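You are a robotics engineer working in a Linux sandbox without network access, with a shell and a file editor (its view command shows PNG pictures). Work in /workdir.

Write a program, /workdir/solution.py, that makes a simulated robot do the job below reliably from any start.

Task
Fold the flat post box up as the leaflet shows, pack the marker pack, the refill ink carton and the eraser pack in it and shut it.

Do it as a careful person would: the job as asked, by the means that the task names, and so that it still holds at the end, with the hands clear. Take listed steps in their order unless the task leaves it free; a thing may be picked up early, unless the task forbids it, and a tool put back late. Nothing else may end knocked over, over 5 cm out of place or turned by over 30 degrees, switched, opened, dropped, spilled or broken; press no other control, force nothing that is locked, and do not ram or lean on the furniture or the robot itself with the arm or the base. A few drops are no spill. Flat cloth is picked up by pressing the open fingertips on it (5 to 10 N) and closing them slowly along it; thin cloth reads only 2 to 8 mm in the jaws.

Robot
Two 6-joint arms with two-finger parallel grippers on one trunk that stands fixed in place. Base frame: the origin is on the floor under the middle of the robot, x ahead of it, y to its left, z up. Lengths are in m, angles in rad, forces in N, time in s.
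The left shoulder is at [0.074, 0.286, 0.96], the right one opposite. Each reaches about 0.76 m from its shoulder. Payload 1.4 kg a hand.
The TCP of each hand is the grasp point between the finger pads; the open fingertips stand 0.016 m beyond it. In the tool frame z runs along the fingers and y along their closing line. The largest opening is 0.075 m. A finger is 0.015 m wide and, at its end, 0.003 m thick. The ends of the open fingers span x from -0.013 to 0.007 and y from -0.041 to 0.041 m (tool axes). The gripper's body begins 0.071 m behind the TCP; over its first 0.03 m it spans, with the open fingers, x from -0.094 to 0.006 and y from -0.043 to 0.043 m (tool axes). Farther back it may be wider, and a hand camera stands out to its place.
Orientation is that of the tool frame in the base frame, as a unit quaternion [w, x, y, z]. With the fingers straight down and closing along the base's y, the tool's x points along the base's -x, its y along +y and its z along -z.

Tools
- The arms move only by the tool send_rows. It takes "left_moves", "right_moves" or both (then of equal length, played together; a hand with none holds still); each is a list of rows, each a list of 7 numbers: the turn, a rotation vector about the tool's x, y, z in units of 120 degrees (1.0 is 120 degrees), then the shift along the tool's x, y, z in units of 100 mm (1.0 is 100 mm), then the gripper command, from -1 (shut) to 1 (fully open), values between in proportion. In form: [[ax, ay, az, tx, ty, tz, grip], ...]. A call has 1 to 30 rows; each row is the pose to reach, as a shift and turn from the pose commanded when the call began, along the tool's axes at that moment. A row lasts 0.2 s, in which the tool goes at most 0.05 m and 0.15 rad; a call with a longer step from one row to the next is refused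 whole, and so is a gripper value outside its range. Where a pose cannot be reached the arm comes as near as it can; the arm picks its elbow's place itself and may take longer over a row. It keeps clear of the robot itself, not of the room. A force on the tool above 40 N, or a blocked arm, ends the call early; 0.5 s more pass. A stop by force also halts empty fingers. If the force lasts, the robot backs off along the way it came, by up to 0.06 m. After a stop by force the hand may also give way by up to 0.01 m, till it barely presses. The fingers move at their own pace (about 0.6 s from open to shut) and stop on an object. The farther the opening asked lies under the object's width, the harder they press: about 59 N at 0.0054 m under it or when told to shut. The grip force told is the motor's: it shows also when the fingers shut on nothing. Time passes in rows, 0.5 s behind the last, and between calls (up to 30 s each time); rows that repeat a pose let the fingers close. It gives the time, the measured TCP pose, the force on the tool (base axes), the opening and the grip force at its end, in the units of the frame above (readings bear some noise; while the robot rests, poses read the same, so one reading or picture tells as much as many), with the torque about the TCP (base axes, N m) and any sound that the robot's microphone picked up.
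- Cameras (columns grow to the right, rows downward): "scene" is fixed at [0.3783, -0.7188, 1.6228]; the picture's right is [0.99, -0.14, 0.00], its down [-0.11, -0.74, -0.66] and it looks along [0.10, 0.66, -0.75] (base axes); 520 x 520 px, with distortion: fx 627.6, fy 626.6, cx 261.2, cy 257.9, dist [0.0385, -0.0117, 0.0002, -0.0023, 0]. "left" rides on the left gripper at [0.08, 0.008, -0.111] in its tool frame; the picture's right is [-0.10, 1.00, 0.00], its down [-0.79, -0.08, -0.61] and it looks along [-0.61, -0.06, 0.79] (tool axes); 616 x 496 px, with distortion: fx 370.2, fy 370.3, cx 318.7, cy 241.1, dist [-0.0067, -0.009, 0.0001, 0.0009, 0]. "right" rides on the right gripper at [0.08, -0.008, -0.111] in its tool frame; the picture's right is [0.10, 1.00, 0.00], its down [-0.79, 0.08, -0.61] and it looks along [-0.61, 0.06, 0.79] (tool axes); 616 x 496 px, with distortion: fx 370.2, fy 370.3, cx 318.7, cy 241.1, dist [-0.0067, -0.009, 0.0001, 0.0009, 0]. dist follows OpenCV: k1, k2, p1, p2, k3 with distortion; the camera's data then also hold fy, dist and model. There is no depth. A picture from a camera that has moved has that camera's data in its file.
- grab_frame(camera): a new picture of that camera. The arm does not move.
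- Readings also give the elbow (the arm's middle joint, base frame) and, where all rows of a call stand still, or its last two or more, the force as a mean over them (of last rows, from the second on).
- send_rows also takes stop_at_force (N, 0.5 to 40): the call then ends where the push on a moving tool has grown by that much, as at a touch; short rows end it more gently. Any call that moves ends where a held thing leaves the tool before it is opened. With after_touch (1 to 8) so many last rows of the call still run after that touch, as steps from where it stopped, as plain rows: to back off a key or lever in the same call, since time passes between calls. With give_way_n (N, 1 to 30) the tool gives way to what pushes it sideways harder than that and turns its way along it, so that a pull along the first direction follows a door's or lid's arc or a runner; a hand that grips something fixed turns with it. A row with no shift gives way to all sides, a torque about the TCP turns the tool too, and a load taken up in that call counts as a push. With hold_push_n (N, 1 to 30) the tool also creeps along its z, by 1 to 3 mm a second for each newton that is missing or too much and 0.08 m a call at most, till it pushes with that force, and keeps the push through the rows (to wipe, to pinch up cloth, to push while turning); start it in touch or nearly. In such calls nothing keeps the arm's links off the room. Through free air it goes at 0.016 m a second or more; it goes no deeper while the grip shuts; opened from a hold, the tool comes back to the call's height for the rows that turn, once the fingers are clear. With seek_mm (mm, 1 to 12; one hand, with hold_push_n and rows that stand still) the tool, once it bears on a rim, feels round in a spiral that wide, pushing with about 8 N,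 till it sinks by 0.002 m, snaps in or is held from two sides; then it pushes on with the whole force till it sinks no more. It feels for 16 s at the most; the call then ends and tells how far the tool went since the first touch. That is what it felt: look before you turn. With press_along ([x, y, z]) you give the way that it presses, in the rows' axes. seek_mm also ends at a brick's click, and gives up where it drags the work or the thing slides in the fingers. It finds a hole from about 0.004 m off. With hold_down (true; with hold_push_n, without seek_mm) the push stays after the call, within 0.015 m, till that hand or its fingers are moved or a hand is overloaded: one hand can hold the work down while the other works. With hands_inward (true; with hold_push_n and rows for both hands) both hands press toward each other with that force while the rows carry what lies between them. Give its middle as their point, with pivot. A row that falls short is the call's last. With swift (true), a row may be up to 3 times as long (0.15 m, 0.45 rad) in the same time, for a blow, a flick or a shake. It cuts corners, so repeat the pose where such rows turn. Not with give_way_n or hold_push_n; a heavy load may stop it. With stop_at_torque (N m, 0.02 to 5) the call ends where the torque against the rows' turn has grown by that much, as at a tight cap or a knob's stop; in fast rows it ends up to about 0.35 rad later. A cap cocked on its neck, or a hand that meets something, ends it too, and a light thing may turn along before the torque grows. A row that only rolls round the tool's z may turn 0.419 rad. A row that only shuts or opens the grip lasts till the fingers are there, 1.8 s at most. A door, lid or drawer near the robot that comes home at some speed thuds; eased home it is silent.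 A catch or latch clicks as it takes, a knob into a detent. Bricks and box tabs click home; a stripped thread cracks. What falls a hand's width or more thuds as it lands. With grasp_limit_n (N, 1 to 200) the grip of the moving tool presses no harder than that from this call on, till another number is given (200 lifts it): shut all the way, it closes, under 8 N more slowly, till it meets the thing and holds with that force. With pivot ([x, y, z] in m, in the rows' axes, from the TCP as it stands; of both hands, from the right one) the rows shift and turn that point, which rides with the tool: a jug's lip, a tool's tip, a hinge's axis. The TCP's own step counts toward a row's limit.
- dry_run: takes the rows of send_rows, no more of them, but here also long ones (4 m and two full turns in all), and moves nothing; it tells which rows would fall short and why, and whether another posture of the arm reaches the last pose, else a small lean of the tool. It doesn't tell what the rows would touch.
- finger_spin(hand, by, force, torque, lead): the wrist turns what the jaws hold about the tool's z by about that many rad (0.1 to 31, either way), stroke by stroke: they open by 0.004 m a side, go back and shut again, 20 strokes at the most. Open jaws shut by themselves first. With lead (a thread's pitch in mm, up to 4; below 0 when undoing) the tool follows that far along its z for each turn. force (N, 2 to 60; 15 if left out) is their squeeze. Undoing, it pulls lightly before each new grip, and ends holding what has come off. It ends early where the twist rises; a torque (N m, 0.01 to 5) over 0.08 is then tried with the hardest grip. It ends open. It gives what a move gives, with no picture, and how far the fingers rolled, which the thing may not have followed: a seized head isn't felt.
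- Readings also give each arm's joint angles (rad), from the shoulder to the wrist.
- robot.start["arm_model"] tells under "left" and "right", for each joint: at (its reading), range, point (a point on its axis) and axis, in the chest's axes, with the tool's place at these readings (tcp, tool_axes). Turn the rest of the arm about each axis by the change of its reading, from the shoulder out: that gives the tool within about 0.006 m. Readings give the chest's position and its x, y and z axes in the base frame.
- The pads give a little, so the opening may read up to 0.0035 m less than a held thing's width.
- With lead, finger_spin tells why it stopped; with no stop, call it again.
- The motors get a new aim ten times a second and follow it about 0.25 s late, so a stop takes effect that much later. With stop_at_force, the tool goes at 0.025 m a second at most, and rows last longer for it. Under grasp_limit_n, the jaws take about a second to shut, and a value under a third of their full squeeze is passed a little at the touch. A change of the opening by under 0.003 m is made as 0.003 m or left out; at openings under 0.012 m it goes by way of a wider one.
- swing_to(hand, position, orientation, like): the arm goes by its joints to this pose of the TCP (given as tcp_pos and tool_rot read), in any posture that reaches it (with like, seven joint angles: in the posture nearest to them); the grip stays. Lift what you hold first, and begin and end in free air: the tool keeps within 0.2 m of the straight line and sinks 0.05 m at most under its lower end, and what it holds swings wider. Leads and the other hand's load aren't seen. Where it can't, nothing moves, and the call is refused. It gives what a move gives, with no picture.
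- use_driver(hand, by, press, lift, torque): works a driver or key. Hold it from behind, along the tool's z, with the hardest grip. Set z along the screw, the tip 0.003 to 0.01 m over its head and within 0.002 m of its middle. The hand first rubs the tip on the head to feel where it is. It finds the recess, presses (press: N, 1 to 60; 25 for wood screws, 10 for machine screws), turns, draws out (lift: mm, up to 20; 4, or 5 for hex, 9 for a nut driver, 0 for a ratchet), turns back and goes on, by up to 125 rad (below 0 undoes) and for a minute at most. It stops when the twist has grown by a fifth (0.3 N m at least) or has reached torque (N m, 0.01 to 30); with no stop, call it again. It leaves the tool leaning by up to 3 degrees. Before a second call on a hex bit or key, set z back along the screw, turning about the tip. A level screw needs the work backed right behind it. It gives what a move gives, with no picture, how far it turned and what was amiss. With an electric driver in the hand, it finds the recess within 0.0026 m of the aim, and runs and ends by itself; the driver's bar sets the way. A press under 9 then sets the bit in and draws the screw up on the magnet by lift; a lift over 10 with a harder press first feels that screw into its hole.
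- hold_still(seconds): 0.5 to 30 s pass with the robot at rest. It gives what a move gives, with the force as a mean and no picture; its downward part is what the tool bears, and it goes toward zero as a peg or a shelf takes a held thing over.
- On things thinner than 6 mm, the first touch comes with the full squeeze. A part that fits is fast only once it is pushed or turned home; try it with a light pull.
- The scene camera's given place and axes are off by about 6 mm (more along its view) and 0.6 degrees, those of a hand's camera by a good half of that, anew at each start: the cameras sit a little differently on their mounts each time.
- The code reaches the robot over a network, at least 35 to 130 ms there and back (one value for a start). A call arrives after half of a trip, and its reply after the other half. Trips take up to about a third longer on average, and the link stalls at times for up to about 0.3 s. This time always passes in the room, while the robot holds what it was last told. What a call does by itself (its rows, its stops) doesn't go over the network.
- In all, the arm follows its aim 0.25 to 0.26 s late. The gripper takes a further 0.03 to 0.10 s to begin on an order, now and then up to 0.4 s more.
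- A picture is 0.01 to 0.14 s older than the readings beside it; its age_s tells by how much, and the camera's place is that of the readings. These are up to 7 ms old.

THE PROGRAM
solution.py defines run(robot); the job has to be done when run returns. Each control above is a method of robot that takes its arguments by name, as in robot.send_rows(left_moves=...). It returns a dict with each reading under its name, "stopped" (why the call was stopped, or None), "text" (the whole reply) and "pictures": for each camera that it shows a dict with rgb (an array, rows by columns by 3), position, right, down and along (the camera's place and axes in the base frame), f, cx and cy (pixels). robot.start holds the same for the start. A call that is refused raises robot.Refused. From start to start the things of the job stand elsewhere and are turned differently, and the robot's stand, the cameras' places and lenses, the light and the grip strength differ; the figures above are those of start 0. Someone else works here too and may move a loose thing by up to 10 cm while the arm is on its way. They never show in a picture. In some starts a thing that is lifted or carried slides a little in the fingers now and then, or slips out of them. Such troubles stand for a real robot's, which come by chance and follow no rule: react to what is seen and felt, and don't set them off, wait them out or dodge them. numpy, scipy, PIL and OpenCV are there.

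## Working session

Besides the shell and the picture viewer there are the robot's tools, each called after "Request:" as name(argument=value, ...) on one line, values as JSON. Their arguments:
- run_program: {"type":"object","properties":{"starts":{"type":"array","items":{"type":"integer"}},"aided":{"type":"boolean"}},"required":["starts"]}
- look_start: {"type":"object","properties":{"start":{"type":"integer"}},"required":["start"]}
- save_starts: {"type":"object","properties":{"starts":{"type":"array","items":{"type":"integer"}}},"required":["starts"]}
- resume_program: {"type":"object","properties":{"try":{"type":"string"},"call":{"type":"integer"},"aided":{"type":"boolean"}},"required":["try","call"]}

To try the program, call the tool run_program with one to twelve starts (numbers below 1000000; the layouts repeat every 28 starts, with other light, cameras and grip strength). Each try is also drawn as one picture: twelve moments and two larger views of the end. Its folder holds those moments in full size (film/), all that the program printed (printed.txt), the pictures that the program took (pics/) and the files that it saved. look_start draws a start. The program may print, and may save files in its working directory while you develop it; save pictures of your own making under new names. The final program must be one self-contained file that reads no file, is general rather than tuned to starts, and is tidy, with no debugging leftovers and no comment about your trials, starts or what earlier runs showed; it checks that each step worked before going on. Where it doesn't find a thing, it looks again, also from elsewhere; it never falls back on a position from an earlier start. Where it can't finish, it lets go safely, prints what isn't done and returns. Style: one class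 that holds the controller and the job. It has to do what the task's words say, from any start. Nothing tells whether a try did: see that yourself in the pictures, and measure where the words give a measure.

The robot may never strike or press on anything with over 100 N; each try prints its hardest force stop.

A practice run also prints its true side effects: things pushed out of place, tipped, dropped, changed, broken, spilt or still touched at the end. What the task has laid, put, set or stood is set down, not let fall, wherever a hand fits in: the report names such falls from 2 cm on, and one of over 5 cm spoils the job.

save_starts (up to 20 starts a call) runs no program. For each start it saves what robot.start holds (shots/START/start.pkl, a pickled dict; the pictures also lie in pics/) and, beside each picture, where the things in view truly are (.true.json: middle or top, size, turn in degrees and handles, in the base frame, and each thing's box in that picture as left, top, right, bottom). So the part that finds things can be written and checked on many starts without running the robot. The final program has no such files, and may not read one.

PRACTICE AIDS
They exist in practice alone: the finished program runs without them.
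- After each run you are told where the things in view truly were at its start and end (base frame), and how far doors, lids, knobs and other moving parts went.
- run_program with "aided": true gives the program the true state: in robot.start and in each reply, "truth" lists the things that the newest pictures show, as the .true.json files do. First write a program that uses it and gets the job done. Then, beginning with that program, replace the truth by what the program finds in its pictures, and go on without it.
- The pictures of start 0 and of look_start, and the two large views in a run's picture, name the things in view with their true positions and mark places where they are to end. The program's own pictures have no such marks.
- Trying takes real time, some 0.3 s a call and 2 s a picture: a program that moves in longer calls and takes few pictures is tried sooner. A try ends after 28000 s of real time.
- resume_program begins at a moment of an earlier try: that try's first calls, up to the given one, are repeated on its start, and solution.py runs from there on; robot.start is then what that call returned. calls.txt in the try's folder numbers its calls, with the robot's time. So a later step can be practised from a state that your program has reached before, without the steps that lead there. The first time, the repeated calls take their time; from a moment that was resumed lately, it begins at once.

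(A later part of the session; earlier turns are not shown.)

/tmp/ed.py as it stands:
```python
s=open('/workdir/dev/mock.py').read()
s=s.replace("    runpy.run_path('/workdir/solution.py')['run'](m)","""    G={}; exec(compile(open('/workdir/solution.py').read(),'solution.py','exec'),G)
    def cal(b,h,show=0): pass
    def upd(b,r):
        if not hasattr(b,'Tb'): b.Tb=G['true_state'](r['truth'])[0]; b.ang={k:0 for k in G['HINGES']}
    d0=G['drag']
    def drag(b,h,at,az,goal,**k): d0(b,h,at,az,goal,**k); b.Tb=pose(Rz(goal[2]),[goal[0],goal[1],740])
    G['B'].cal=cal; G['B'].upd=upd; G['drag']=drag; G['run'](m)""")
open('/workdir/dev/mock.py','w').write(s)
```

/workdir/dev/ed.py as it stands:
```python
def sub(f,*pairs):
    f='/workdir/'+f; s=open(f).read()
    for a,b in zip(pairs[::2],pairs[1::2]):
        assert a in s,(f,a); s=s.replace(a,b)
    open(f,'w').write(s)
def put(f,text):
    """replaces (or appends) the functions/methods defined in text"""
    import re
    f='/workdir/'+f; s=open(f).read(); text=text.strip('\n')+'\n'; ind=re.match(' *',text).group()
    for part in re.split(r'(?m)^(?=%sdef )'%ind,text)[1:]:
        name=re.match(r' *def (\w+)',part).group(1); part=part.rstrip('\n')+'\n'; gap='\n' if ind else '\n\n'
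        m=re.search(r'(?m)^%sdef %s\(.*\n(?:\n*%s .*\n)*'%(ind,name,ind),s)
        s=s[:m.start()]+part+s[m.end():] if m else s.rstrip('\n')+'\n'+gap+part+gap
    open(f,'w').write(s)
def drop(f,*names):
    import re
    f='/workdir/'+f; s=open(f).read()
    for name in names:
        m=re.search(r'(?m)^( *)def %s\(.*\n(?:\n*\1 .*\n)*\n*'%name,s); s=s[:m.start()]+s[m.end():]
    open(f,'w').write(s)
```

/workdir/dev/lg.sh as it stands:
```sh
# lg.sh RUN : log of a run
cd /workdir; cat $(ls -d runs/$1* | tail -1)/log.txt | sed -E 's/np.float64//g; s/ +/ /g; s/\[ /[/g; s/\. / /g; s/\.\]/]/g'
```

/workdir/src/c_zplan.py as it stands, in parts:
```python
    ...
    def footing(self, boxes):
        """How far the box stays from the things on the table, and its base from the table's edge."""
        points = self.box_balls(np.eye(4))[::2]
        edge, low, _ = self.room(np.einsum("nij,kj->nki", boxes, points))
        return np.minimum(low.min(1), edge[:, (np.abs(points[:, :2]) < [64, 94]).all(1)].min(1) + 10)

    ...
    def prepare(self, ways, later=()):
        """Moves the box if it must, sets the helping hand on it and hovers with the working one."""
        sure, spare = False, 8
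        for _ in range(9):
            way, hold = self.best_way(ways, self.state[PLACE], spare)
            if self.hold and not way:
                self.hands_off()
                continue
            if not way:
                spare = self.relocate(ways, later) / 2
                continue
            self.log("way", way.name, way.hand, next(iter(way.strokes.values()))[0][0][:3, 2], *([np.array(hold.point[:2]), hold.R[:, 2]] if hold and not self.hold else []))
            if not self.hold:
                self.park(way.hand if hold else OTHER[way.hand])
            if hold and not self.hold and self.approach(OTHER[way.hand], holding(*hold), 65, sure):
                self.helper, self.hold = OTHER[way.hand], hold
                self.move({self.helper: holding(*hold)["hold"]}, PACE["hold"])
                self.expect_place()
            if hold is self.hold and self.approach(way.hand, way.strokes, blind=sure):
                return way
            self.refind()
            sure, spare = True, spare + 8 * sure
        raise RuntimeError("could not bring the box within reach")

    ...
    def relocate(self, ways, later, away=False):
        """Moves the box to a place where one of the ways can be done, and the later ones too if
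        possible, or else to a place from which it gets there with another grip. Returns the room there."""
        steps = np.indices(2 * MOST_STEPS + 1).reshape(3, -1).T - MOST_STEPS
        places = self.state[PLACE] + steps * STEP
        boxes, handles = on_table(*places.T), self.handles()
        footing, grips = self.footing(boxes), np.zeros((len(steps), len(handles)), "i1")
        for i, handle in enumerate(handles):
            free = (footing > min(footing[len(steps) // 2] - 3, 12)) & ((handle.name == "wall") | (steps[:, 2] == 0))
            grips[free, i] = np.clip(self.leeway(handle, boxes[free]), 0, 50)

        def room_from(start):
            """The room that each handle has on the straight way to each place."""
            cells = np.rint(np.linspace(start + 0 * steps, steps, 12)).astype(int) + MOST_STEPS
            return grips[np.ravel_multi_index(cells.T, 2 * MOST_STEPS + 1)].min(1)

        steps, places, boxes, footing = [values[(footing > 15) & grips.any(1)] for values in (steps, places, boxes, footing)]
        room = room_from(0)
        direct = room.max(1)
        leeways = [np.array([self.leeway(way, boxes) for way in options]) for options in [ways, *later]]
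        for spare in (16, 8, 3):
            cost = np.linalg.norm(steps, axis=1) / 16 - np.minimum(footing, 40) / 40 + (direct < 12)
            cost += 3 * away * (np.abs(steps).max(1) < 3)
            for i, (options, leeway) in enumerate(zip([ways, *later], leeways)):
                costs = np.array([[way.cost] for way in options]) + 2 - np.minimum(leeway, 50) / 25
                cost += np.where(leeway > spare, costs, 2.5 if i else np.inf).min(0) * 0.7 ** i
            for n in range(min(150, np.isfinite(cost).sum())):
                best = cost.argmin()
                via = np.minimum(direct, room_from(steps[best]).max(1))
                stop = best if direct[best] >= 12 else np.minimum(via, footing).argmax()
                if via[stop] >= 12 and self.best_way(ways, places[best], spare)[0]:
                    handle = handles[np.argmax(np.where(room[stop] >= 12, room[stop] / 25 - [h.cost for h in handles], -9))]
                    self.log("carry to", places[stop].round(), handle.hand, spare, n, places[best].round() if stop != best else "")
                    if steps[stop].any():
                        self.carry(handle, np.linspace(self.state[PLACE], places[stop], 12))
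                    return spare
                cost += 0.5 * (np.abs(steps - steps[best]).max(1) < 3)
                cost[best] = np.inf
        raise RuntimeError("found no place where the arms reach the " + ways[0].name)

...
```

```bash
cd /workdir; python - <<'E'
import sys; sys.path.insert(0,'dev')
from ed import *
sub('src/c_zplan.py',"min(footing[len(steps) // 2] - 3, 12)","min(footing[len(steps) // 2] - 3, 8)",
"values[(footing > 15) & grips.any(1)]","values[(footing > 8) & grips.any(1)]",
"for spare in (16, 8, 3):","for spare in (16, 8, 3, 0):",
"np.minimum(footing, 40) / 40 + (direct < 12)","np.interp(footing, (8, 16, 40), (-1.5, 0.4, 1)) + (direct < 12)",
"                    return spare\n","                    return min(spare / 2, spare - 3)\n",
"self.relocate(ways, later) / 2","self.relocate(ways, later)",
"Returns the room there.","Returns the room to ask for there.")
E
python dev/lg.py 098:15 | cut -c1-1500
```

```text
### 098_start15 c
left side l @26 |push 6N |rock 5N ls=6 |prise l [29 81 50] w44/1N ls=78 |bend 2N lbe=-75 ls=160 lfe=-75 |dwell l [35 36 17] w35/3N lbe=-78 lfe=-78 <53 l 0.73 [2 -2 -0] ls=86(93) lfe=-15?(-42) lbe=-15?(-42)> c
right side l @73 |push 3N lbe=-42 ls=90 lfe=-42 |rock 3N rs=5 |prise l [-5 -91 51] w44/2N rs=66 |bend 0N rbe=-51 rs=154 rfe=-51 |dwell l [-10 -35 15] w33/1N rbe=-76 rs=160 rfe=-76 <102 l 0.71 [3 -1 -1] rfe=4(-40) rbe=-15?(-40)>
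right back ear l @111 <117 l 0.61 [0 -2 0] rs=118(91)>
left back ear l @126 <132 l 0.63 [0 -1 -0] lfe=-41(-33)> c
left front ear l @151
right front ear l @160
front l @175 |push 5N rbe=90 rs=91 lbe=91 rfe=85 lfe=83 |rock 3N front=3 |prise l [-90 -12 87] w44/1N rs=89 front=48 top=10 lfe=87 inner=9
front l @187 |bend 55N front=78 rfe=88 top=8 lfe=89 <203 l 0.76 [-1 1 0] lfe=81(87)> c
inner r @220 |over r [-64 21 71] w65/0N rs=90 front=90 rfe=90 top=44 inner=20 |roll r [-57 24 32] w32/1N front=88 top=96 inner=43 |squeeze r [-60 22 19] w9/48N front=90 top=70 inner=110 # 247 heard: click, click |seat l [-56 -56 52] w5/0N r [-60 22 19] w12/0N top=84 inner=95 c
back l @267 |push l w45/6N |rock l w45/4N |prise l w44/0N back=21 lid=40 flap=4
back l @280 c
left wing l @305 |bend l w73/0N back=0 lid=0 lw=81 flap=56 inner=97 |press l w18/1N lw=172 c c
right wing l @345 |bend l w74/1N rbe=89 lid=2 rw=81 lw=94 flap=52 |press l w18/1N lid=0 rw=172 <359 l 0.67 [-1 -2 -1] rw=111(94)> 359 REFIND c <375 l 0.58 [-3 -5 -0] lid=3(10) lbe=92(73)>
marker pack r @379 |lower r [19 2 12] w41/13N 392 REFIND <396 l 0.62 [-2 -4 -1] flap=56(63)> 396 spot marker l [2 -4 -1] in [22 -3 12] -2 0
refill ink carton r @402 |lower r [-20 42 8] w25/10N 415 REFIND 419 spot refill l [1 -6 2] in [-19 35 14] 0 0 419 spot marker l [2 -4 -1] in [23 -3 12] -2 0
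eraser pack l @427 |lower l [-20 -30 10] w34/9N 440 REFIND 445 spot refill l [4 -6 0] in [-17 35 14] 0 0 445 spot marker l [2 -3 -1] in [29 -1 12] 1 0 445 spot eraser l [4 -5 1] in [-20 -35 11] 1 0 c
lid l @460 |half l [82 19 75] w0/39N r [-19 48 26] w7/0N back=33 rbe=91 lid=80 lbe=93 top=84 inner=95 <475 r 0.00 FAILED [-34 71 1] back=85(25) lid=56(64)> 476 REFIND <479 s 0.53 [-27 72 2] lid=54?(47)> <481 l 0.00 FAILED [-25 71 4] back=48?(13)>
lid l <490 l 0.00 FAILED [1 -4 0] > 490 REFIND <494 s 0.72 [-2 -2 -0] lw=88(94)>
lid l @504 |half l [31 3 72] w0/42N r [-57 -41 50] w7/0N back=2 lid=73 flap=105 <518 r 0.48 [-2 -5 -0] back=85(7) lid=58(72) flap=80?(92)> |tuck r [-5 28 58] w56/0N |home r [-78 38 22] w65/0N 546 REFIND <550 s 0.64 [-4 -1 1] flap=27(58)>
lid l @560 |half l [32 0 74] w0/41N r [-58 -41 50] w7/0N back=5 lid=9 |tuck r [-4 27 58] w56/0N |home r [-77 37 21] w66/0N 601 REFIND
lid l @615 |half l [25 5 75] w0/40N r [-58 -42 49] w6/0N back=74 rbe=128 lid=79 rw=148 lbe=130 top=87 <630 r 0.51 [-12 10 -6] back=83(68) lbe=92(129) rbe=90(127) rw=89(129)> # 643 (right hand): the held thing left the tool |tuck r [41 3 67] w55/0N back=49 rbe=93 lid=69 rw=94 lbe=94 flap=94 |home r [50 -5 53] w64/2N back=31 lid=82 flap=100 658 REFIND
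lid l @671 |half l [28 2 76] w0/43N r [-61 1 49] w7/0N back=87 lid=61 flap=64 |tuck r [-21 3 55] w55/2N back=86 lid=82 flap=105 |home r [-60 -1 58] w66/0N 715 REFIND <721 r 0.00 FAILED [0 -8 2] back=46(87) lid=3(86) lw=83(91)> <724 l 0.42 [17 -10 1] >
lid l <727 r 0.00 FAILED [17 -10 1] > 727 REFIND <731 r 0.00 FAILED [-2 -6 5] > <734 l 0.00 FAILED [-2 -6 5] >
lid l <737 r 0.00 FAILED [-2 -6 5] > <741 l 0.00 FAILED [-2 -6 5] > @742 |half l [20 1 65] w0/38N r [-62 -2 49] w8/0N lid=83 rw=92 lbe=89 lw=91 |tuck r [2 9 70] w54/0N lid=86 |home r [-64 -1 54] w66/0N lid=86 782 REFIND <786 s 0.63 [18 -39 -1] > 788 spot refill r FAILED in [-38 35 14] 0 0
The box is folded, packed and shut.
```

```bash
cd /workdir; python dev/lg.py 098:16 | cut -c1-1500
```

```text
### 098_start16 <7 s 0.86 [-13 17 0] >
left side l @19 |push 6N |rock 4N ls=6 |prise l [-10 91 52] w44/1N ls=74 |bend 4N lfe=-66 ls=158 lbe=-66 |dwell l [0 48 17] w34/3N lfe=-77 ls=160 lbe=-77 <48 l 0.79 [-6 6 1] lfe=-15?(-41)>
right side r @59 |push 6N lfe=-41 ls=93 lbe=-41 |rock 5N rs=6 |prise r [-44 -69 56] w44/2N rs=84 |bend 4N rfe=-32 rs=148 rbe=-32 |dwell r [-30 -32 16] w34/3N rfe=-73 rs=159 rbe=-73 <90 r 0.68 [-7 5 0] rbe=-15?(-36)> c
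left back ear l @107 c
right back ear l @133
left front ear r @149
right front ear l @166 c
front l @192 |push 6N rfe=84 lfe=85 rs=90 rbe=90 lbe=91 |rock 4N front=2 |prise l [-94 -28 90] w44/1N inner=10 top=11 front=48 rfe=88 ls=89
front l @204 |bend 55N inner=7 top=4 front=84 rfe=89 lfe=89 <220 l 0.80 [-12 9 1] top=10?(3) inner=2?(8)> c c
inner l @243 |over l [-43 -24 60] w66/1N top=19 front=65 ls=90 |roll l [-57 -31 39] w32/0N front=68 |squeeze l [-66 -27 40] w5/55N inner=-3 top=25 front=71 rs=86 264 REFIND <268 s 0.77 [-10 6 1] front=43(50) top=11?(18) inner=25?(7)>
inner l @278 |over l [-45 -25 66] w66/0N inner=19 top=58 front=91 rfe=94 lfe=91 |roll l [-50 -36 39] w33/1N inner=4 top=40 front=76 rfe=89 lfe=89 rs=89 |squeeze l [-62 -34 33] w20/46N inner=8 top=43 front=67 rfe=86 rs=84 <300 r 0.00 FAILED [-3 10 -2] top=72(31) back=-0(-8) lid=0(-6) ls=89(83) lbe=94(54) rs=89(80)> # 304 (right hand): the held thing left the tool # 306 (right hand): the held thing left the tool |seat r [-57 50 46] w5/53N l [-48 -30 43] w13/0N inner=3 top=4 front=91 rfe=91 back=0 lid=0 tilt=0 # 310 (right hand): the held thing left the tool |seat r [-54 50 41] w5/54N l [-52 -31 46] w13/0N top=6 |seat r [-52 49 38] w5/54N l [-53 -30 46] w13/0N # 318 (right hand): the held thing left the tool # 320 (right hand): the arm was blocked # 321 (right hand): the held thing left the tool 322 REFIND c <333 l 0.66 [-11 2 2] rs=79(90)>
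inner r @341 |over r [-56 28 68] w66/0N inner=12 top=53 lfe=94 rs=90 |roll r [-41 43 33] w33/2N inner=27 top=98 front=89 lfe=90 ls=90 |squeeze r [-48 36 21] w9/55N inner=111 top=70 |seat l [-43 -59 54] w4/0N r [-49 37 23] w14/0N inner=108 # 375 heard: click, click |seat l [-41 -60 52] w4/0N r [-49 38 22] w14/0N inner=94 top=86 c
back l @393 |push l w45/6N |rock l w45/4N |prise l w44/0N lid=19 flap=1
back l @406 c
right wing l @429 |bend l w73/0N lid=5 rw=84 flap=57 |press l w17/1N lid=0 rw=172 c
left wing l @458 |bend l w74/1N lid=4 lw=74 rw=96 |press l w20/14N lid=0 lw=172 470 REFIND c
marker pack r @490 |lower r [34 7 7] w41/14N 503 REFIND 507 spot marker l [-8 1 1] in [24 3 12] 0 0
refill ink carton r @513 |lower r [-12 43 9] w25/15N 526 REFIND 530 spot refill l [-8 2 -3] in [-20 37 14] 1 0 530 spot marker l [-8 1 2] in [24 3 12] 0 0
eraser pack r @536 |lower r [-10 -32 8] w33/14N 549 REFIND 553 spot refill l [-9 4 0] in [-17 38 14] 1 0 553 spot eraser l [-6 2 -0] in [-15 -37 12] 1 0 553 spot marker l [-10 3 2] in [32 4 12] 3 0 c
lid l @567 |half l [73 31 74] w0/43N r [-21 46 36] w7/0N inner=89 top=90 back=4 rbe=122 lbe=63 lid=121 lw=63 rw=131 <581 r 0.00 FAILED [-33 33 14] top=84(90) inner=96(89) back=85(5) lid=60(120) lbe=84(64) rbe=90(122) rw=93(131)> 582 REFIND <585 s 0.63 [-14 18 4] >
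lid l @595 |half l [88 12 41] w0/43N r [-43 42 49] w7/0N back=9 lbe=69 lid=123 lw=74 rw=138 <609 r 0.00 FAILED [-32 59 -7] lid=96(107) lbe=84(69)> 610 REFIND
lid l @622 |half l [99 5 28] w0/37N r [-43 -2 49] w7/0N back=2 lbe=74 lid=128 lw=49 <636 r 0.00 FAILED [-51 65 -10] back=85(3) lid=116(94) lbe=84(73)> 637 REFIND
```

```bash
cd /workdir; grep -n "" runs/098_start15/log.txt | awk -F: '$1>=95' | cut -d: -f2- | sed -n '1,200p' | grep -nE -A14 '^345 ==' | cut -c1-260; echo; grep -A32 -E '^220 ==|^243 ==' runs/098_start16/log.txt | cut -c1-250 | head -60; grep -B3 -A3 'inner' runs/098_start16/log.txt | grep -E '^way|carry' | head
```

```text
243 == inner
253 over l [-43.3 -24.3  60.8] F [0 1 0] w66/1N [ 385.  149. -160.] top=19 front=65 ls=90
261 roll l [-57.7 -31.   39. ] F [0 0 6] w32/0N [ 386.  149. -160.] front=68
263 squeeze l [-66.4 -27.7  40.7] F [ 4 -6 19] w5/55N [ 386.  149. -160.] inner=-3 top=25 front=71 rs=86
264 REFIND
268 look s 0.77  [-10.   6.   1.] front=43(50) top=11?(18) inner=25?(7)
270 look l 0.76  [-10.   5.   0.] front=45(50) top=10?(18) inner=23?(7)
way inner left [ 0.   0.6 -0.8] [23 92] [-0.6  0.  -0.8]
273 look r 0.78  [-11.   5.   0.] top=10?(18) inner=22?(7)
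277 look l 0.79  [-13.   2.   1.] top=11?(18) inner=20?(7)
278 == inner
288 over l [-45.7 -25.9  66.7] F [-2  0  3] w66/0N [ 389.  151. -161.] inner=19 top=58 front=91 rfe=94 lfe=91
295 roll l [-50.1 -36.3  39. ] F [0 0 1] w33/1N [ 389.  152. -161.] inner=4 top=40 front=76 rfe=89 lfe=89 rs=89
297 squeeze l [-62.  -34.7  33.3] F [ 7 -6 17] w20/46N [ 389.  152. -161.] inner=8 top=43 front=67 rfe=86 rs=84
300 look r 0.00 FAILED [-3. 10. -2.] top=72(31) inner=108(5) back=-0(-8) lid=0(-6) ls=89(83) lbe=94(54) rs=89(80)
303 land r [-59.9  42.1  86. ] F [-7  3 10] w6/8N [ 404.  150. -157.] inner=5 top=31 front=87 rfe=89 rs=80 ls=83 back=-8 lbe=54 lid=-6 tilt=17
  ## 304 ['stopped in row 5 (right hand): the held thing left the tool; the commanded pose is now the measured one']
  ## 306 ['stopped in row 2 (right hand): the held thing left the tool; the commanded pose is now the measured one']
308 seat r [-57.   50.2  46.2] F [12  3  0] w5/53N l [-48.6 -30.7  43.7] F [ 1 -7 19] w13/0N [ 410.  156. -161.] inner=3 top=4 front=91 rfe=91 back=-0 lid=-0 tilt=0
  ## 310 ['stopped in row 3 (right hand): the held thing left the tool; the commanded pose is now the measured one']
313 seat r [-54.1  50.1  41.1] F [-7  1 14] w5/54N l [-52.6 -31.   46.4] F [ 0 -1  1] w13/0N [ 411.  156. -161.] top=6
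317 seat r [-52.9  49.9  38.2] F [-6  2 18] w5/54N l [-53.1 -30.9  46.4] F [-1  0  1] w13/0N [ 410.  155. -161.] 
  ## 318 ['stopped in row 2 (right hand): the held thing left the tool; the commanded pose is now the measured one']
  ## 320 ['stopped in row 11 (right hand): the arm was blocked; the commanded pose is now the measured one']
  ## 321 ['stopped in row 5 (right hand): the held thing left the tool; the commanded pose is now the measured one']
322 REFIND
325 look s 0.75  [-9.  6.  0.] front=47 top=10? inner=22?
327 look l 0.74  [-10.   6.   1.] front=49(52) top=8?(18) inner=21?(4) lbe=94(55)
carry to [384.  72. 166.] left 16 5 
329 look l 0.79  [-10.   6.   1.] top=7?(18) inner=20?(4) lbe=94(55)
333 look l 0.66  [-11.   2.   2.] top=7?(18) inner=19?(4) lbe=94(55) rs=79(90)
way inner right [ 0.  -0.6 -0.8] [ 23 -92] [-0.6  0.  -0.8]
335 look l 0.60  [-11.   1.   2.] top=6?(18) inner=19?(4) lbe=94(55) rs=80(90)
way front left [ 0.5  0.6 -0.6]
carry to [396. 154. 196.] left 16 3 
carry to [375. 152. 197.] left 16 19 
way inner left [ 0.   0.6 -0.8] [23 92] [-0.6  0.  -0.8]
way inner left [ 0.   0.6 -0.8] [23 92] [-0.6  0.  -0.8]
carry to [384.  72. 166.] left 16 5 
way inner right [ 0.  -0.6 -0.8] [ 23 -92] [-0.6  0.  -0.8]
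carry to [493.  86. 120.] right 16 0 
way lid left [-0.6 -0.  -0.8] [-55.5  40. ] [ 0.6 -0.3 -0.7]
way lid left [-0.6 -0.  -0.8] [-55.5   0. ] [ 0.6 -0.5 -0.6]
```

```bash
cd /workdir; grep -A22 -E '^345 ==' runs/098_start15/log.txt | cut -c1-250; ls runs/*/state.pkl | tail -30 | tr '\n' ' '; ls -la runs/098_start15
```

```text
345 == right wing
354 bend l [177.6 -60.4  23.3] F [1 0 0] w74/1N [498. 157. 161.] rbe=89 lid=2 rw=81 lw=94 flap=52
357 press l [174.1 -44.4   6. ] F [ 3 -1 14] w18/1N [498. 157. 162.] lid=0 rw=172
359 look l 0.67  [-1. -2. -1.] back=7(5) lid=2(5) rw=111(94)
359 REFIND
363 look s 0.79  [-1. -6. -0.] lbe=91 rbe=89(89) rw=111(94)
365 look l 0.80  [-1. -4. -0.] lbe=92(91) rbe=89(89) rw=111(94)
368 spot marker r [-1. -7.  0.]
carry to [297. 104. 197.] left 16 0 
375 look l 0.58  [-3. -5. -0.] lid=3(10) lbe=92(73)
way marker pack right [ 0.  -0.4 -0.9]
378 look r 0.61  [-2. -4. -0.] lid=3(10) lbe=92(73) rw=111(93)
379 == marker pack
381 spot marker r [-3. -8. -0.]
384 reach [-0.3 -2.1  6.4] [386. 109. 180.] back=9 lid=10 rw=93 lbe=73 flap=63
387 look r 0.56  [-2. -4. -0.] lid=3(10) lbe=92(73) rw=111(93)
390 lower r [19.9  2.  12.2] F [-4 -2  3] w41/13N [386. 109. 180.] 
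392 REFIND
394 look s 0.70  [-3. -6. -0.] rw=111(93)
396 look l 0.62  [-2. -4. -1.] lid=2(10) flap=56(63) lbe=92(73) rw=111(93)
396 spot marker l [ 2. -4. -1.] in [22. -3. 12.] -2 0
399 spot refill r [-2. -5.  2.]
way refill ink carton right [ 0.  -0.4 -0.9]
runs/013_start0/state.pkl runs/014_start0/state.pkl runs/015_start0/state.pkl runs/016_start0/state.pkl runs/017_start0/state.pkl runs/018_start0/state.pkl runs/019_start0/state.pkl runs/020_start0/state.pkl runs/020_start21/state.pkl runs/020_start4/state.pkl runs/024_start0/state.pkl runs/025_start0/state.pkl runs/026_start0/state.pkl runs/027_start0/state.pkl runs/029_start0/state.pkl runs/031_start0/state.pkl runs/034_start0/state.pkl runs/037_start0/state.pkl runs/039_start0/state.pkl runs/041_start0/state.pkl runs/042_start0/state.pkl runs/043_start0/state.pkl runs/050_start0/state.pkl runs/061_start0/state.pkl runs/063_start0/state.pkl runs/066_start0/state.pkl runs/067_start0/state.pkl runs/069_start0/state.pkl runs/074_start5/state.pkl runs/098_start14/state.pkl total 1208
drwxr-xr-x   2 agent agent    4096 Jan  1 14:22 .
drwxr-xr-x 126 agent agent    4096 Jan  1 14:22 ..
-rw-r--r--   1 agent agent   17757 Jan  1  1970 calls.txt
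-rw-r--r--   1 agent agent 1074819 Jan  1  1970 film.png
-rw-r--r--   1 agent agent   15564 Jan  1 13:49 log.txt
-rw-r--r--   1 agent agent       0 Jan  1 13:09 printed.txt
-rw-r--r--   1 agent agent  111383 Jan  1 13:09 solution.py
```

View /workdir/runs/098_start15/film.png

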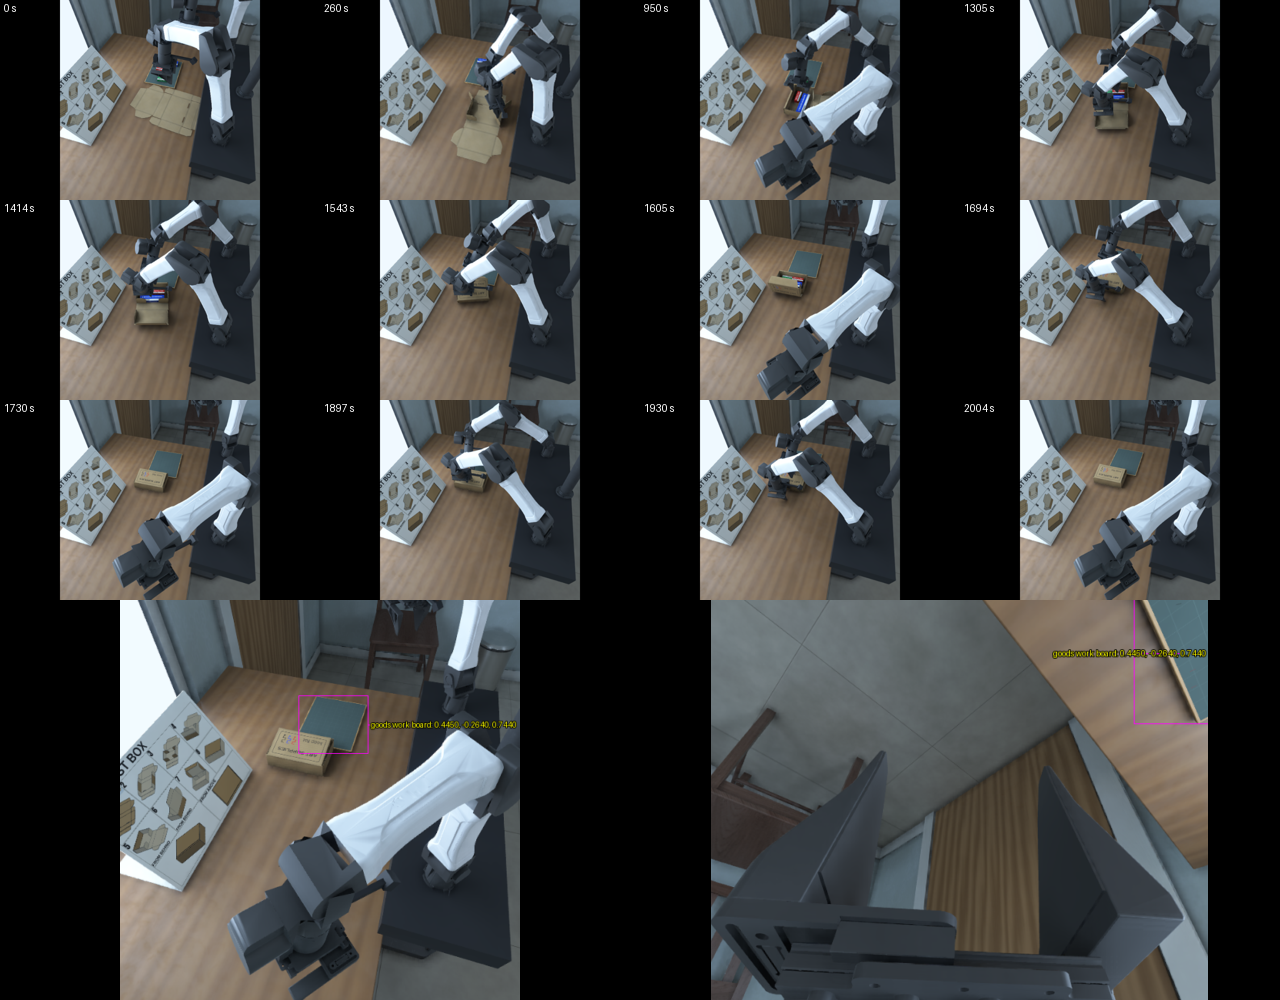

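```bash
cd /workdir; for s in 12 13 24; do echo "#### $s"; awk '/^way inner/{p=1} /^way back|^carry/{if(p&&d)exit} /click, click/{d=1} p' runs/098_start$s/log.txt | cut -c1-210; done
```

```text
#### 12
way inner right [ 0.  -0.6 -0.8] [ 23 -92] [-0.6  0.  -0.8]
205 look l 0.74  [-9.  5.  1.] top=10?(4) inner=2?(6)
209 look r 0.71  [-13.  -5.  -0.] top=12?(4) inner=-1?(6) rfe=82(88)
210 == inner
220 over r [-48.1  30.   65.9] F [1 0 5] w66/0N [390. 147. 146.] inner=18 top=61 ls=89 rs=90
230 roll r [-63.5  56.1  22.5] F [-1 -1  3] w32/0N [391. 146. 146.] inner=6 top=48 front=59 lfe=88 rfe=88
232 REFIND
235 look s 0.77  [-9.  2. -0.] front=42? top=27? inner=39?
237 look l 0.75  [-9.  3. -0.] front=44(52) top=25?(48) inner=38?(6) rfe=82(88)
way inner right [ 0.  -0.6 -0.8] [ 23 -92] [-0.6  0.  -0.8]
239 look l 0.70  [-9.  4.  0.] top=24?(48) inner=35?(6) rfe=82(88)
243 look r 0.63  [-13.  -0.   0.] top=26?(48) inner=32?(6) rfe=82(88)
244 == inner
251 over r [-45.7  27.8  48.9] F [ 0  0 -1] w66/0N [390. 144. 145.] inner=13 top=90 front=90 lfe=90 rfe=90
261 roll r [-61.8  53.   22.6] F [-1  0  2] w32/0N [390. 144. 145.] inner=6 top=51 front=60 lfe=88 rfe=88
263 REFIND
266 look s 0.77  [-9.  3.  0.] front=42? top=27? inner=40?
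268 look l 0.73  [-9.  3.  0.] front=47(52) top=29?(49) inner=32?(6) rfe=82(88)
way inner right [ 0.  -0.6 -0.8] [ 23 -92] [-0.6  0.  -0.8]
270 look l 0.70  [-8.  4.  0.] top=29?(49) inner=29?(6) rfe=82(88)
274 look r 0.66  [-12.   0.  -0.] top=33?(49) inner=26?(6)
275 == inner
282 over r [-48.9  27.6  48.4] F [0 2 0] w66/0N [389. 145. 143.] inner=13 top=91 front=90 lfe=90
290 roll r [-41.8  35.1  38.7] F [2 0 5] w32/1N [391. 145. 144.] inner=24 top=98
292 squeeze r [-48.5  27.4  22.4] F [0 9 5] w9/53N [391. 145. 143.] inner=110 top=70
295 look l 0.87  [-10.   2.   0.] 
298 land l [-48.5 -55.8  55. ] F [-3 -2  8] w5/0N [394. 147. 143.] 
  ## 300 ['heard: click, click']
301 seat l [-46.8 -56.4  52. ] F [-4 -1 14] w5/0N r [-47.8  28.1  22.4] F [0 3 3] w13/0N [393. 147. 143.] inner=95 top=84
304 look r 0.64  [-9.  2. -0.] 
#### 13
way inner left [ 0.  -0.6 -0.8] [ 23 -92] [ 0.3  0.  -0.9]
235 look r 0.76  [-2. -4.  0.] front=54?(38) top=18?(1) inner=11?(3)
240 look l 0.46  [-0. -5. -1.] front=54?(38) top=18?(1) inner=11?(3)
241 == inner
251 over l [-62.7  12.5  69.6] F [-4 -2 -1] w66/0N [427. 128. -10.] top=1 inner=3 front=38 rfe=86 lfe=86 ls=90 rbe=89
257 roll l [-80.5  20.1  39.1] F [-5  0  2] w32/0N [427. 128. -10.] front=32 lfe=89 ls=92
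258 REFIND
263 look s 0.82  [-1. -5.  0.] front=97 top=80?(1) inner=98?(3)
265 look l 0.76  [-0. -4. -0.] front=31(32) top=-2?(1) inner=6?(3)
way inner right [ 0.   0.6 -0.8] [15 92] [ 0.  0. -1.]
267 look l 0.73  [-0. -4.  0.] top=-2? inner=7?
271 look r 0.67  [-0. -2. -0.] top=1?(1) inner=3?(3)
272 == inner
283 over r [-62.7 -16.4  69.3] F [1 3 3] w65/0N [428. 127.  -8.] top=57 inner=12 front=90 rfe=90 ls=90
293 roll r [-52.6 -17.4  36.5] F [-1 -5  7] w32/1N [427. 127.  -9.] top=98 inner=29 front=88
295 squeeze r [-59.1 -13.9  25.4] F [3 3 0] w8/57N [427. 127.  -9.] top=70 inner=111 front=90
301 land l [-55.5  60.   55. ] F [-4  0  7] w4/0N [428. 127.  -9.] 
304 seat l [-56.5  60.4  53.3] F [-1  1 13] w4/0N r [-59.3 -17.3  21.8] F [ 2  3 -1] w13/0N [428. 127.  -9.] inner=106
308 seat l [-56.2  60.   53.3] F [-2 -1 15] w4/0N r [-60.3 -18.2  21. ] F [2 2 0] w13/0N [428. 127.  -9.] inner=108
  ## 311 ['heard: click, click']
312 seat l [-55.9  60.6  51.7] F [-1 -1 18] w3/0N r [-59.6 -17.9  22. ] F [1 2 0] w12/0N [427. 126.  -9.] top=81 inner=98
#### 24
way inner right [ 0.  -0.6 -0.8] [ 15 -92] [-0.4  0.  -0.9]
259 look l 0.69  [-4. -3. -0.] top=8?(5) inner=-0?(2) lbe=92(78)
263 look r 0.71  [-3.  2. -2.] top=5?(5) inner=3?(2) lbe=92(78)
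264 == inner
277 over r [-55.1  15.6  71.4] F [-6  1  2] w66/0N [417. 204.  90.] lfe=97 top=57 rs=90 inner=12 rfe=96
285 roll r [-52.2  18.4  39.5] F [ 5 -1  8] w32/1N [418. 202.  90.] ls=90 lfe=90 front=88 top=98 inner=27 rfe=90
287 squeeze r [-56.3  15.8  29.1] F [3 1 3] w15/44N [418. 202.  90.] lfe=92 front=91 top=77 inner=89 rfe=92
289 squeeze r [-58.9  16.4  15.2] F [ 6 -2  0] w9/59N [418. 203.  90.] lfe=90 top=71 inner=110 rfe=90
292 look l 0.80  [-5. -2. -0.] lbe=92(78)
295 land l [-55.4 -58.4  54.3] F [ 0 -4  9] w5/0N [418. 204.  90.] 
  ## 297 ['heard: click, click']
298 seat l [-53.6 -58.1  52.2] F [-2 -2 14] w5/0N r [-61.4  17.7  12.6] F [ 5 -2 -1] w14/0N [418. 205.  90.] top=81 inner=98
301 look r 0.70  [-3.  1. -1.] lbe=92(78)
```

```bash
cd /workdir; for f in runs/09[3-7]_start*/log.txt; do echo "# $f"; grep -E ' (over|roll|squeeze) |^way inner' $f | sed -E 's/F \[[^]]*\] //; s/ +/ /g' | cut -c1-150; done 2>/dev/null | head -90
```

```text
# runs/093_start8/log.txt
# runs/094_start8/log.txt
# runs/095_start0/log.txt
way inner right [ 0. 0.6 -0.8] [28 30] [ 0. -0. -1.]
237 over r [-68.5 -27. 70.3] w66/0N [425. 52. 32.] inner=11 top=49 front=91 lfe=94 rfe=95 rs=84 rbe=78
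245 roll r [-56.3 -26.1 34.8] w33/1N [425. 52. 32.] inner=35 top=97 front=88 lfe=90 rfe=90 ls=90 rs=90
247 squeeze r [-59.4 -28. 19.1] w9/59N [425. 52. 32.] inner=109 top=70 front=90 rs=88
# runs/095_start21/log.txt
way inner left [ 0. 0.6 -0.8] [8 0] [-0.3 -0.4 -0.9]
248 over l [-49.3 -19.9 64.2] w66/0N [ 351. 184. -173.] inner=6 top=17 front=68 rfe=86 rs=85 lfe=86 ls=85
258 roll l [-67.3 -24.8 37.8] w32/1N [ 351. 185. -173.] top=19
260 squeeze l [-71. -22.1 41.2] w4/58N [ 351. 185. -173.] inner=-4 top=17 front=78 rs=80
way inner left [ 0. 0.6 -0.8] [8 0] [-0.3 -0.4 -0.9]
289 over l [-49.1 -13.7 66.3] w66/0N [ 353. 187. -173.] inner=16 top=59 front=93 rfe=109 rs=82 lfe=110
295 roll l [-49.6 -14.7 38.5] w32/1N [ 353. 188. -173.] inner=28 top=97 front=89 rfe=90 rs=90 lfe=90 ls=90
297 squeeze l [-58.3 -13.7 22.9] w9/45N [ 353. 188. -173.] inner=111 top=69
# runs/095_start3/log.txt
way inner right [ 0. -0.6 -0.8] [ 8 30] [-0.4 0.3 -0.9]
277 over r [-56.8 15.3 78.4] w65/0N [353. 208. 138.] front=91 top=35 inner=16 lfe=97 ls=83 rfe=100
287 roll r [-73.7 -13.4 56.3] w32/0N [353. 208. 138.] front=86 top=28 inner=9 lfe=89 rfe=89
way inner right [ 0. -0.6 -0.8] [ 8 30] [-0.4 0.3 -0.9]
311 over r [-52.6 -5.2 82. ] w65/0N [353. 207. 138.] front=91 top=37 inner=13 lfe=96 rfe=96
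321 roll r [-70.5 -26.5 57.6] w32/0N [353. 207. 138.] front=89 top=28 inner=7 lfe=91 rfe=91
way inner right [ 0. -0.6 -0.8] [ 8 30] [-0.4 0.3 -0.9]
345 over r [-56.9 7.6 78.6] w65/0N [353. 206. 138.] front=91 top=37 inner=13 lfe=95 rfe=95
355 roll r [-68.9 -19. 56.8] w32/0N [353. 206. 138.] top=28 inner=7 rfe=94
way inner left [ 0. 0.6 -0.8] [8 0] [-0.3 -0.4 -0.9]
388 over l [-48.2 -23.8 66.7] w66/0N [354. 205. 173.] front=62 top=21 lfe=85 rfe=86 rs=86
396 roll l [-61.5 -31.3 40.3] w32/0N [354. 206. 173.] front=68
398 squeeze l [-63.4 -27.2 42.6] w3/57N [354. 206. 173.] front=82 top=14 inner=-1 lfe=88 rs=81
way inner left [ 0. 0.6 -0.8] [8 0] [-0.3 -0.4 -0.9]
425 over l [-59. -23.2 72.1] w66/0N [357. 207. 173.] front=92 top=44 inner=18 lfe=99 rfe=100
429 roll l [-41.8 -24.8 34.5] w44/56N [357. 207. 173.] front=84 top=-0 inner=114 lfe=89 ls=84 rfe=89 rs=84
431 squeeze l [-40.9 -22.7 33.5] w44/58N [357. 207. 173.] 
433 squeeze l [-41.2 -22.5 32.7] w44/57N [357. 207. 173.] 
435 squeeze l [-42.1 -22.8 31.3] w43/58N [357. 207. 173.] inner=117
way inner left [ 0. 0.6 -0.8] [8 0] [-0.3 -0.4 -0.9]
461 over l [-53.9 -26.6 59.1] w66/0N [350. 207. 175.] front=53 top=14 inner=69 lfe=85 ls=84 rfe=84
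470 roll l [-79.2 -31.8 40.3] w32/2N [350. 207. 175.] front=37 top=16 inner=73
way inner left [ 0. 0.6 -0.8] [8 0] [-0.3 -0.4 -0.9]
502 over l [-56.1 -25.6 58.4] w66/0N [354. 137. 174.] front=53 top=14 inner=69
511 roll l [-79.8 -28.2 41. ] w32/1N [354. 137. 174.] front=37 top=16 inner=72
way inner right [ 0.4 -0.6 -0.6] [8 0] [-0.5 0.4 -0.8]
542 over r [-46.1 12.5 53.8] w36/1N [356. -14. 150.] front=91 top=14 inner=70 lfe=92 rfe=93
547 roll r [-48.7 26.4 37.4] w33/0N [357. -14. 150.] front=89 top=25 inner=106 lfe=89 rfe=90
549 squeeze r [-53.9 20.2 29.1] w9/56N [357. -14. 150.] front=91 top=52 inner=125 ls=87 rs=87
# runs/095_start5/log.txt
way inner left [ 0. -0.6 -0.8] [8 0] [ 0.1 0.6 -0.8]
296 over l [-59.4 10.8 70.8] w66/0N [434. 113. -25.] front=91 top=52 inner=21 rfe=102 lfe=102 ls=84
304 roll l [-62.2 9.8 38.4] w32/0N [434. 114. -25.] front=88 top=98 inner=32 rfe=90 rs=90 lfe=90 ls=90
306 squeeze l [-68.1 9.2 23.3] w8/60N [435. 114. -25.] front=90 top=70 inner=110 rs=88
# runs/096_start10/log.txt
# runs/096_start24/log.txt
way inner right [ 0. -0.6 -0.8] [ 15 -92] [-0.6 0. -0.8]
249 over r [-62.8 30.2 72. ] w65/0N [400. 75. 163.] lfe=95 top=40 inner=17 rfe=95
259 roll r [-48.2 45.2 34.5] w33/1N [402. 75. 164.] ls=90 lfe=90 front=88 top=98 inner=28 rfe=90
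261 squeeze r [-55. 38.3 20.8] w8/58N [403. 75. 164.] ls=89 front=90 top=70 inner=110
# runs/096_start6/log.txt
way inner left [ 0. 0.6 -0.8] [8 0] [-0.3 -0.4 -0.9]
254 over l [-63.9 -18.5 67.7] w65/0N [ 326. 133. -164.] top=42 front=91 inner=33 lfe=94 rfe=95 ls=87
262 roll l [-57.8 -25.3 38.3] w32/1N [ 327. 133. -164.] top=92 front=87 lfe=90 rfe=90 ls=89 rs=89
264 squeeze l [-64.7 -20.6 22.8] w8/54N [ 327. 134. -164.] top=70 front=90 inner=110
# runs/096_start9/log.txt
way inner left [ 0. 0.6 -0.8] [8 0] [-0.3 -0.4 -0.9]
249 over l [-62.7 -15.9 69.3] w66/0N [ 332. 132. -159.] front=92 top=54 inner=11 rfe=107 lfe=107 ls=83
256 roll l [-49.8 -21.3 36.7] w32/1N [ 332. 133. -159.] top=99 inner=29 rfe=91 rs=90 lfe=91 ls=90
258 squeeze l [-54.5 -18.5 19.8] w17/36N [ 333. 133. -159.] top=79 inner=87 rs=89
260 squeeze l [-59.3 -20.4 10.5] w8/42N [ 333. 133. -159.] top=71 inner=109
# runs/097_start10/log.txt
way inner left [ 0. 0.6 -0.8]
234 over l [-61.3 -18.3 66.7] w66/0N [ 335. 144. -153.] front=91 top=55 lfe=104 inner=18 rfe=98
242 roll l [-54.3 -23.9 37.6] w32/1N [ 335. 145. -154.] front=88 top=98 rs=90 lfe=90 inner=28 rfe=90
244 squeeze l [-61.7 -19.5 22.7] w9/60N [ 336. 145. -154.] front=90 top=70 rs=88 inner=110
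# runs/097_start11/log.txt
way inner left [ 0. 0.6 -0.8] [8 0] [-0.6 0.1 -0.8]
236 over l [-52.9 -15.6 70.5] w66/0N [ 416. 117. -172.] rfe=102 top=54 inner=17 lfe=110
244 roll l [-44.7 -22.5 40.7] w32/0N [ 416. 117. -172.] rfe=90 top=98 inner=20 rs=90 lfe=90 ls=90
246 squeeze l [-54.7 -18.3 21.4] w8/58N [ 416. 117. -172.] top=72 inner=109 rs=88 ls=88
# runs/097_start12/log.txt
way inner left [ 0. 0.6 -0.8] [8 0] [-0.3 -0.4 -0.9]
240 over l [-46.3 -22.4 68.4] w66/0N [ 356. 161. -179.] inner=18 top=56 lfe=107 rfe=99 rs=83 rbe=75
248 roll l [-43.5 -24.6 38.8] w32/0N [ 357. 161. -180.] inner=29 top=97 front=89 lfe=90 rfe=90 ls=90 rs=90
250 squeeze l [-51.8 -21.7 22.7] w9/50N [ 357. 162. -180.] inner=110 top=70 rs=88
# runs/097_start24/log.txt
way inner left [ 0. 0.6 -0.8] [8 0] [-0.6 0.1 -0.8]
283 over l [-41. -13.9 67.5] w66/0N [ 398. 101. -165.] ls=65 lfe=143 front=106 top=36 rs=66 inner=21 rfe=146
291 roll l [-38.7 -21.7 36.7] w32/1N [ 398. 101. -165.] lfe=169 front=102 top=101 rs=64 inner=18 rfe=169
293 squeeze l [-47.2 -18.4 30.9] w18/56N [ 398. 101. -165.] lfe=166 front=89 top=147 inner=-1 rfe=166
295 squeeze l [-44.7 -16.3 19.3] w25/51N [ 398. 101. -165.] front=87 top=137 inner=13
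297 squeeze l [-44.3 -16.5 16.8] w26/53N [ 398. 101. -165.] top=126 inner=27
```

```bash
cd /workdir; for s in 13 12 24; do echo "#### $s"; awk '/^way lid/{p=1} p' runs/098_start$s/log.txt | sed -E 's/ +/ /g' | grep -v spot | cut -c1-230; done
```

```text
#### 13
way lid left [-0.6 -0. -0.8] [-55.5 0. ] [ 0.7 -0. -0.7]
505 look l 0.56 [-7. 1. -1.] 
506 == shut
516 half l [32.8 6.5 77.6] F [2 1 4] w0/44N r [-58.8 2.9 51.9] F [-4 0 16] w7/0N [382. 9. 86.] back=91 rbe=91 lid=46
518 slid l [30.6 7.7 82.2] F [ 2 -4 -1] w0/44N r [-59.7 2.5 51.9] F [-2 -3 15] w7/0N [382. 9. 86.] lid=43
521 look r 0.00 FAILED [-7. 3. -1.] back=85(90) lid=55(41) flap=56?(56)
522 REFIND
525 look s 0.60 [-4. 20. -0.] back=68 lid=3 flap=45? lw=92? rw=92?
527 look l 0.58 [-2. -3. 0.] back=49(48) lid=46(23) flap=97(56) lw=92?(95) rw=92?(93)
way lid left [-0.6 -0. -0.8] [-55.5 0. ] [ 0.7 -0. -0.7]
530 look r 0.47 [-2. -4. 0.] back=49(43) lid=46(21) lw=92?(95) rw=120(93)
534 look l 0.00 FAILED [-2. -4. 0.] lid=46(28) flap=97(55) lw=92?(95) rw=120(93)
534 REFIND
538 look s 0.77 [-2. -4. -0.] flap=50?(55) lw=92?
540 look r 0.70 [-2. -3. -0.] flap=50?(55) lw=95(95) rw=92
way lid left [-0.6 -0. -0.8] [-55.5 0. ] [ 0.7 -0. -0.7]
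542 look r 0.68 [-1. -4. -0.] flap=52
546 look l 0.50 [ 3. -9. -0.] 
547 == shut
555 half l [27.2 -3.1 74.7] F [ 4 -5 0] w0/43N r [-59.5 1.8 50.9] F [-4 2 16] w6/0N [380. -20. 85.] lid=56 flap=64
557 slid l [21.6 -1.9 79.1] F [ 2 -2 -2] w0/44N r [-60. 1.5 51.1] F [-2 1 17] w6/0N [380. -20. 85.] flap=58
560 look r 0.71 [-2. -6. 0.] flap=57(56)
563 touch r [-30.5 1.9 104.5] F [ 0 -2 3] w55/0N [380. -21. 84.] back=84 lid=66
565 catch r [-30.2 3.6 104.3] F [-4 4 -1] w55/0N [380. -21. 84.] 
568 fence l [98.3 0.1 11.3] F [ 3 -3 18] w75/0N r [-29.1 3. 104.3] F [-3 4 0] w55/0N [379. -22. 84.] 
581 tuck r [-25.7 5.7 55.2] F [ 2 -5 1] w55/1N [379. -20. 84.] back=87 lid=85 lw=93 flap=94
583 hop r [-62.9 -0.1 71.6] F [ 4 -5 0] w66/0N [379. -24. 84.] lid=94 flap=85
587 home r [-69.1 4.8 45.9] F [-1 3 6] w66/0N [379. -24. 84.] 
589 REFIND
593 look s 0.76 [-3. -3. 1.] back=87 lid=96 flap=84? lw=92? rw=92?
595 look r 0.76 [-2. -4. 0.] back=88(88) lid=96(96) flap=84?(84) lw=92(93) rw=92?
The box is folded, packed and shut.
#### 12
way lid left [-0.6 -0. -0.8] [-55.5 -40. ] [ 0.7 -0. -0.7]
494 look r 0.62 [-8. 1. 1.] 
498 look l 0.64 [-9. -1. 1.] 
499 == shut
507 half l [35.7 11.2 76.5] F [5 2 4] w0/34N r [-53. -30.7 48.9] F [-2 0 16] w7/0N [402. 20. 94.] back=91 lid=48
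509 slid l [32.6 11.5 80.9] F [ 3 1 -2] w0/34N r [-53.7 -30.4 48. ] F [-2 3 15] w7/0N [402. 21. 94.] 
512 look r 0.63 [-7. 3. 1.] flap=50(57)
515 touch r [-17.5 21.8 124.8] F [-1 2 3] w55/0N [402. 18. 93.] flap=67
517 catch r [-23.6 23. 102.9] F [ 1 -1 4] w55/0N [402. 19. 93.] lid=56 flap=78
520 fence l [105.7 6.2 11.6] F [ 3 -2 18] w75/0N r [-23.6 23. 102.9] F [0 0 2] w55/0N [402. 19. 93.] 
533 tuck r [-17. 25.1 53.6] F [-1 -2 -3] w55/1N [400. 22. 92.] back=87 lbe=90 lid=86 flap=98
535 hop r [-55.9 17.6 69.7] F [ 4 -5 0] w66/0N [400. 15. 92.] lid=93 flap=86
539 home r [-59.1 22.8 45.4] F [-5 8 6] w66/0N [400. 15. 92.] lid=96 flap=84
541 REFIND
545 look s 0.75 [-10. 6. 0.] back=89 lid=86 flap=84? lw=98 rw=92?
547 look l 0.75 [-9. 5. 0.] back=88(88) lid=94(96) flap=84?(84) lw=92?(93) rw=92?
The box is folded, packed and shut.
#### 24
way lid right [-0.6 0. -0.8] [-55.5 -40. ] [ 0.7 0. -0.7]
600 == shut
608 half r [35.5 -2.8 76.7] F [ 6 -2 5] w0/46N l [-53.2 -41.6 53. ] F [-3 0 15] w7/0N [ 436. 134. -108.] lbe=90 back=90 lid=47 rbe=90
610 slid r [33.4 -3.9 79.5] F [10 -3 2] w0/45N l [-53.4 -41.8 52.6] F [-3 2 14] w7/0N [ 436. 134. -108.] 
613 look l 0.78 [-3. -2. -0.] flap=53(57)
616 touch l [-14.9 -10.7 127.9] F [-1 0 4] w54/0N [ 436. 135. -108.] flap=67
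618 catch l [-21.6 -10.8 107.6] F [-2 4 4] w54/0N [ 436. 135. -108.] lid=57 flap=77
621 fence r [106.5 -4.8 6.5] F [ 3 2 18] w75/0N l [-22.4 -11. 105.8] F [0 2 3] w54/0N [ 436. 135. -108.] 
630 tuck l [-13.2 -12.4 57.5] F [-2 2 3] w55/2N [ 435. 135. -107.] back=86 lid=83 flap=111
632 hop l [-58.3 -7.4 73.4] F [ 0 1 -2] w66/0N [ 434. 136. -107.] lid=91 flap=89
636 home l [-59.5 -12. 47.7] F [ 0 -1 7] w66/0N [ 434. 136. -107.] lid=96 flap=84
638 REFIND
642 look s 0.70 [-3. -4. -1.] back=87 lid=95 flap=84?(84) lw=92? rw=94?(94)
644 look l 0.78 [-4. -4. -0.] top=85(80) back=89(88) lid=94(96) flap=84?(84) lw=92? rw=101(94)
The box is folded, packed and shut.
```

```bash
cd /workdir; awk '/^way eraser|DRAW/{p=1} /^way lid/{exit} p' runs/098_start24/log.txt | sed -E 's/ +/ /g' | cut -c1-150 | head -70
```

```text
way eraser pack right [ 0. -0.6 -0.8]
477 == eraser pack
479 spot eraser r [-5. -5. 2.]
482 reach [-0. -0.1 12.9] [403. 43. 169.] 
487 spot eraser r [-6. -8. 1.]
way eraser pack right [ 0. -0.6 -0.8]
490 == eraser pack
492 spot eraser r [-6. -6. 1.]
495 reach [ 0.1 0.7 15.6] [403. 43. 169.] 
500 spot eraser r [-6. -6. 0.]
way eraser pack right [ 0. -0.6 -0.8]
503 == eraser pack
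505 spot eraser r [-6. -6. 2.]
508 reach [-1. 1. 13.3] [403. 43. 169.] 
513 spot eraser r [-6. -7. 1.]
carry to [423. 66. 253.] left 16 0 
521 look l 0.75 [-6. -1. -1.] 
way eraser pack right [ 0. 0.6 -0.8]
524 look r 0.68 [-5. -1. -0.] 
525 == eraser pack
527 spot eraser r [-4. -4. 2.]
530 reach [-1. -0.6 13.3] [ 429. 64. -107.] 
535 spot eraser r [-6. -8. -0.]
way eraser pack right [ 0. 0.6 -0.8]
538 == eraser pack
540 spot eraser r [-4. -4. 1.]
543 reach [-1.2 1. 14.9] [ 429. 64. -107.] 
548 spot eraser r [-6. -8. 0.]
way eraser pack right [ 0. 0.6 -0.8]
551 == eraser pack
553 spot eraser r [-4. -4. 2.]
556 reach [-1.2 1.5 15.7] [ 429. 64. -107.] 
562 spot eraser l [-4. 2. 1.]
562 DRAW left 632.4100726585559 -14.972652111298808
567 spot eraser l [-4. -1. -0.]
carry to [424. 139. 252.] left 16 0 
way eraser pack left [ 0. 0.6 -0.8]
576 == eraser pack
578 spot eraser l [-6. -1. 1.]
581 reach [-0.3 -1.3 6.6] [ 425. 140. -108.] 
584 look l 0.66 [-5. -1. 1.] 
587 lower l [-19.4 -30.6 25.1] F [ 1 -5 13] w36/14N [ 436. 135. -108.] 
589 REFIND
593 spot eraser l [ -2. -6. -10.] in [-18. -23. 11.] 2 0
593 spot marker l [-1. -3. 0.] in [23. 10. 12.] -3 0
593 spot refill l [-4. -1. -1.] in [-19. 47. 14.] 1 0
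```

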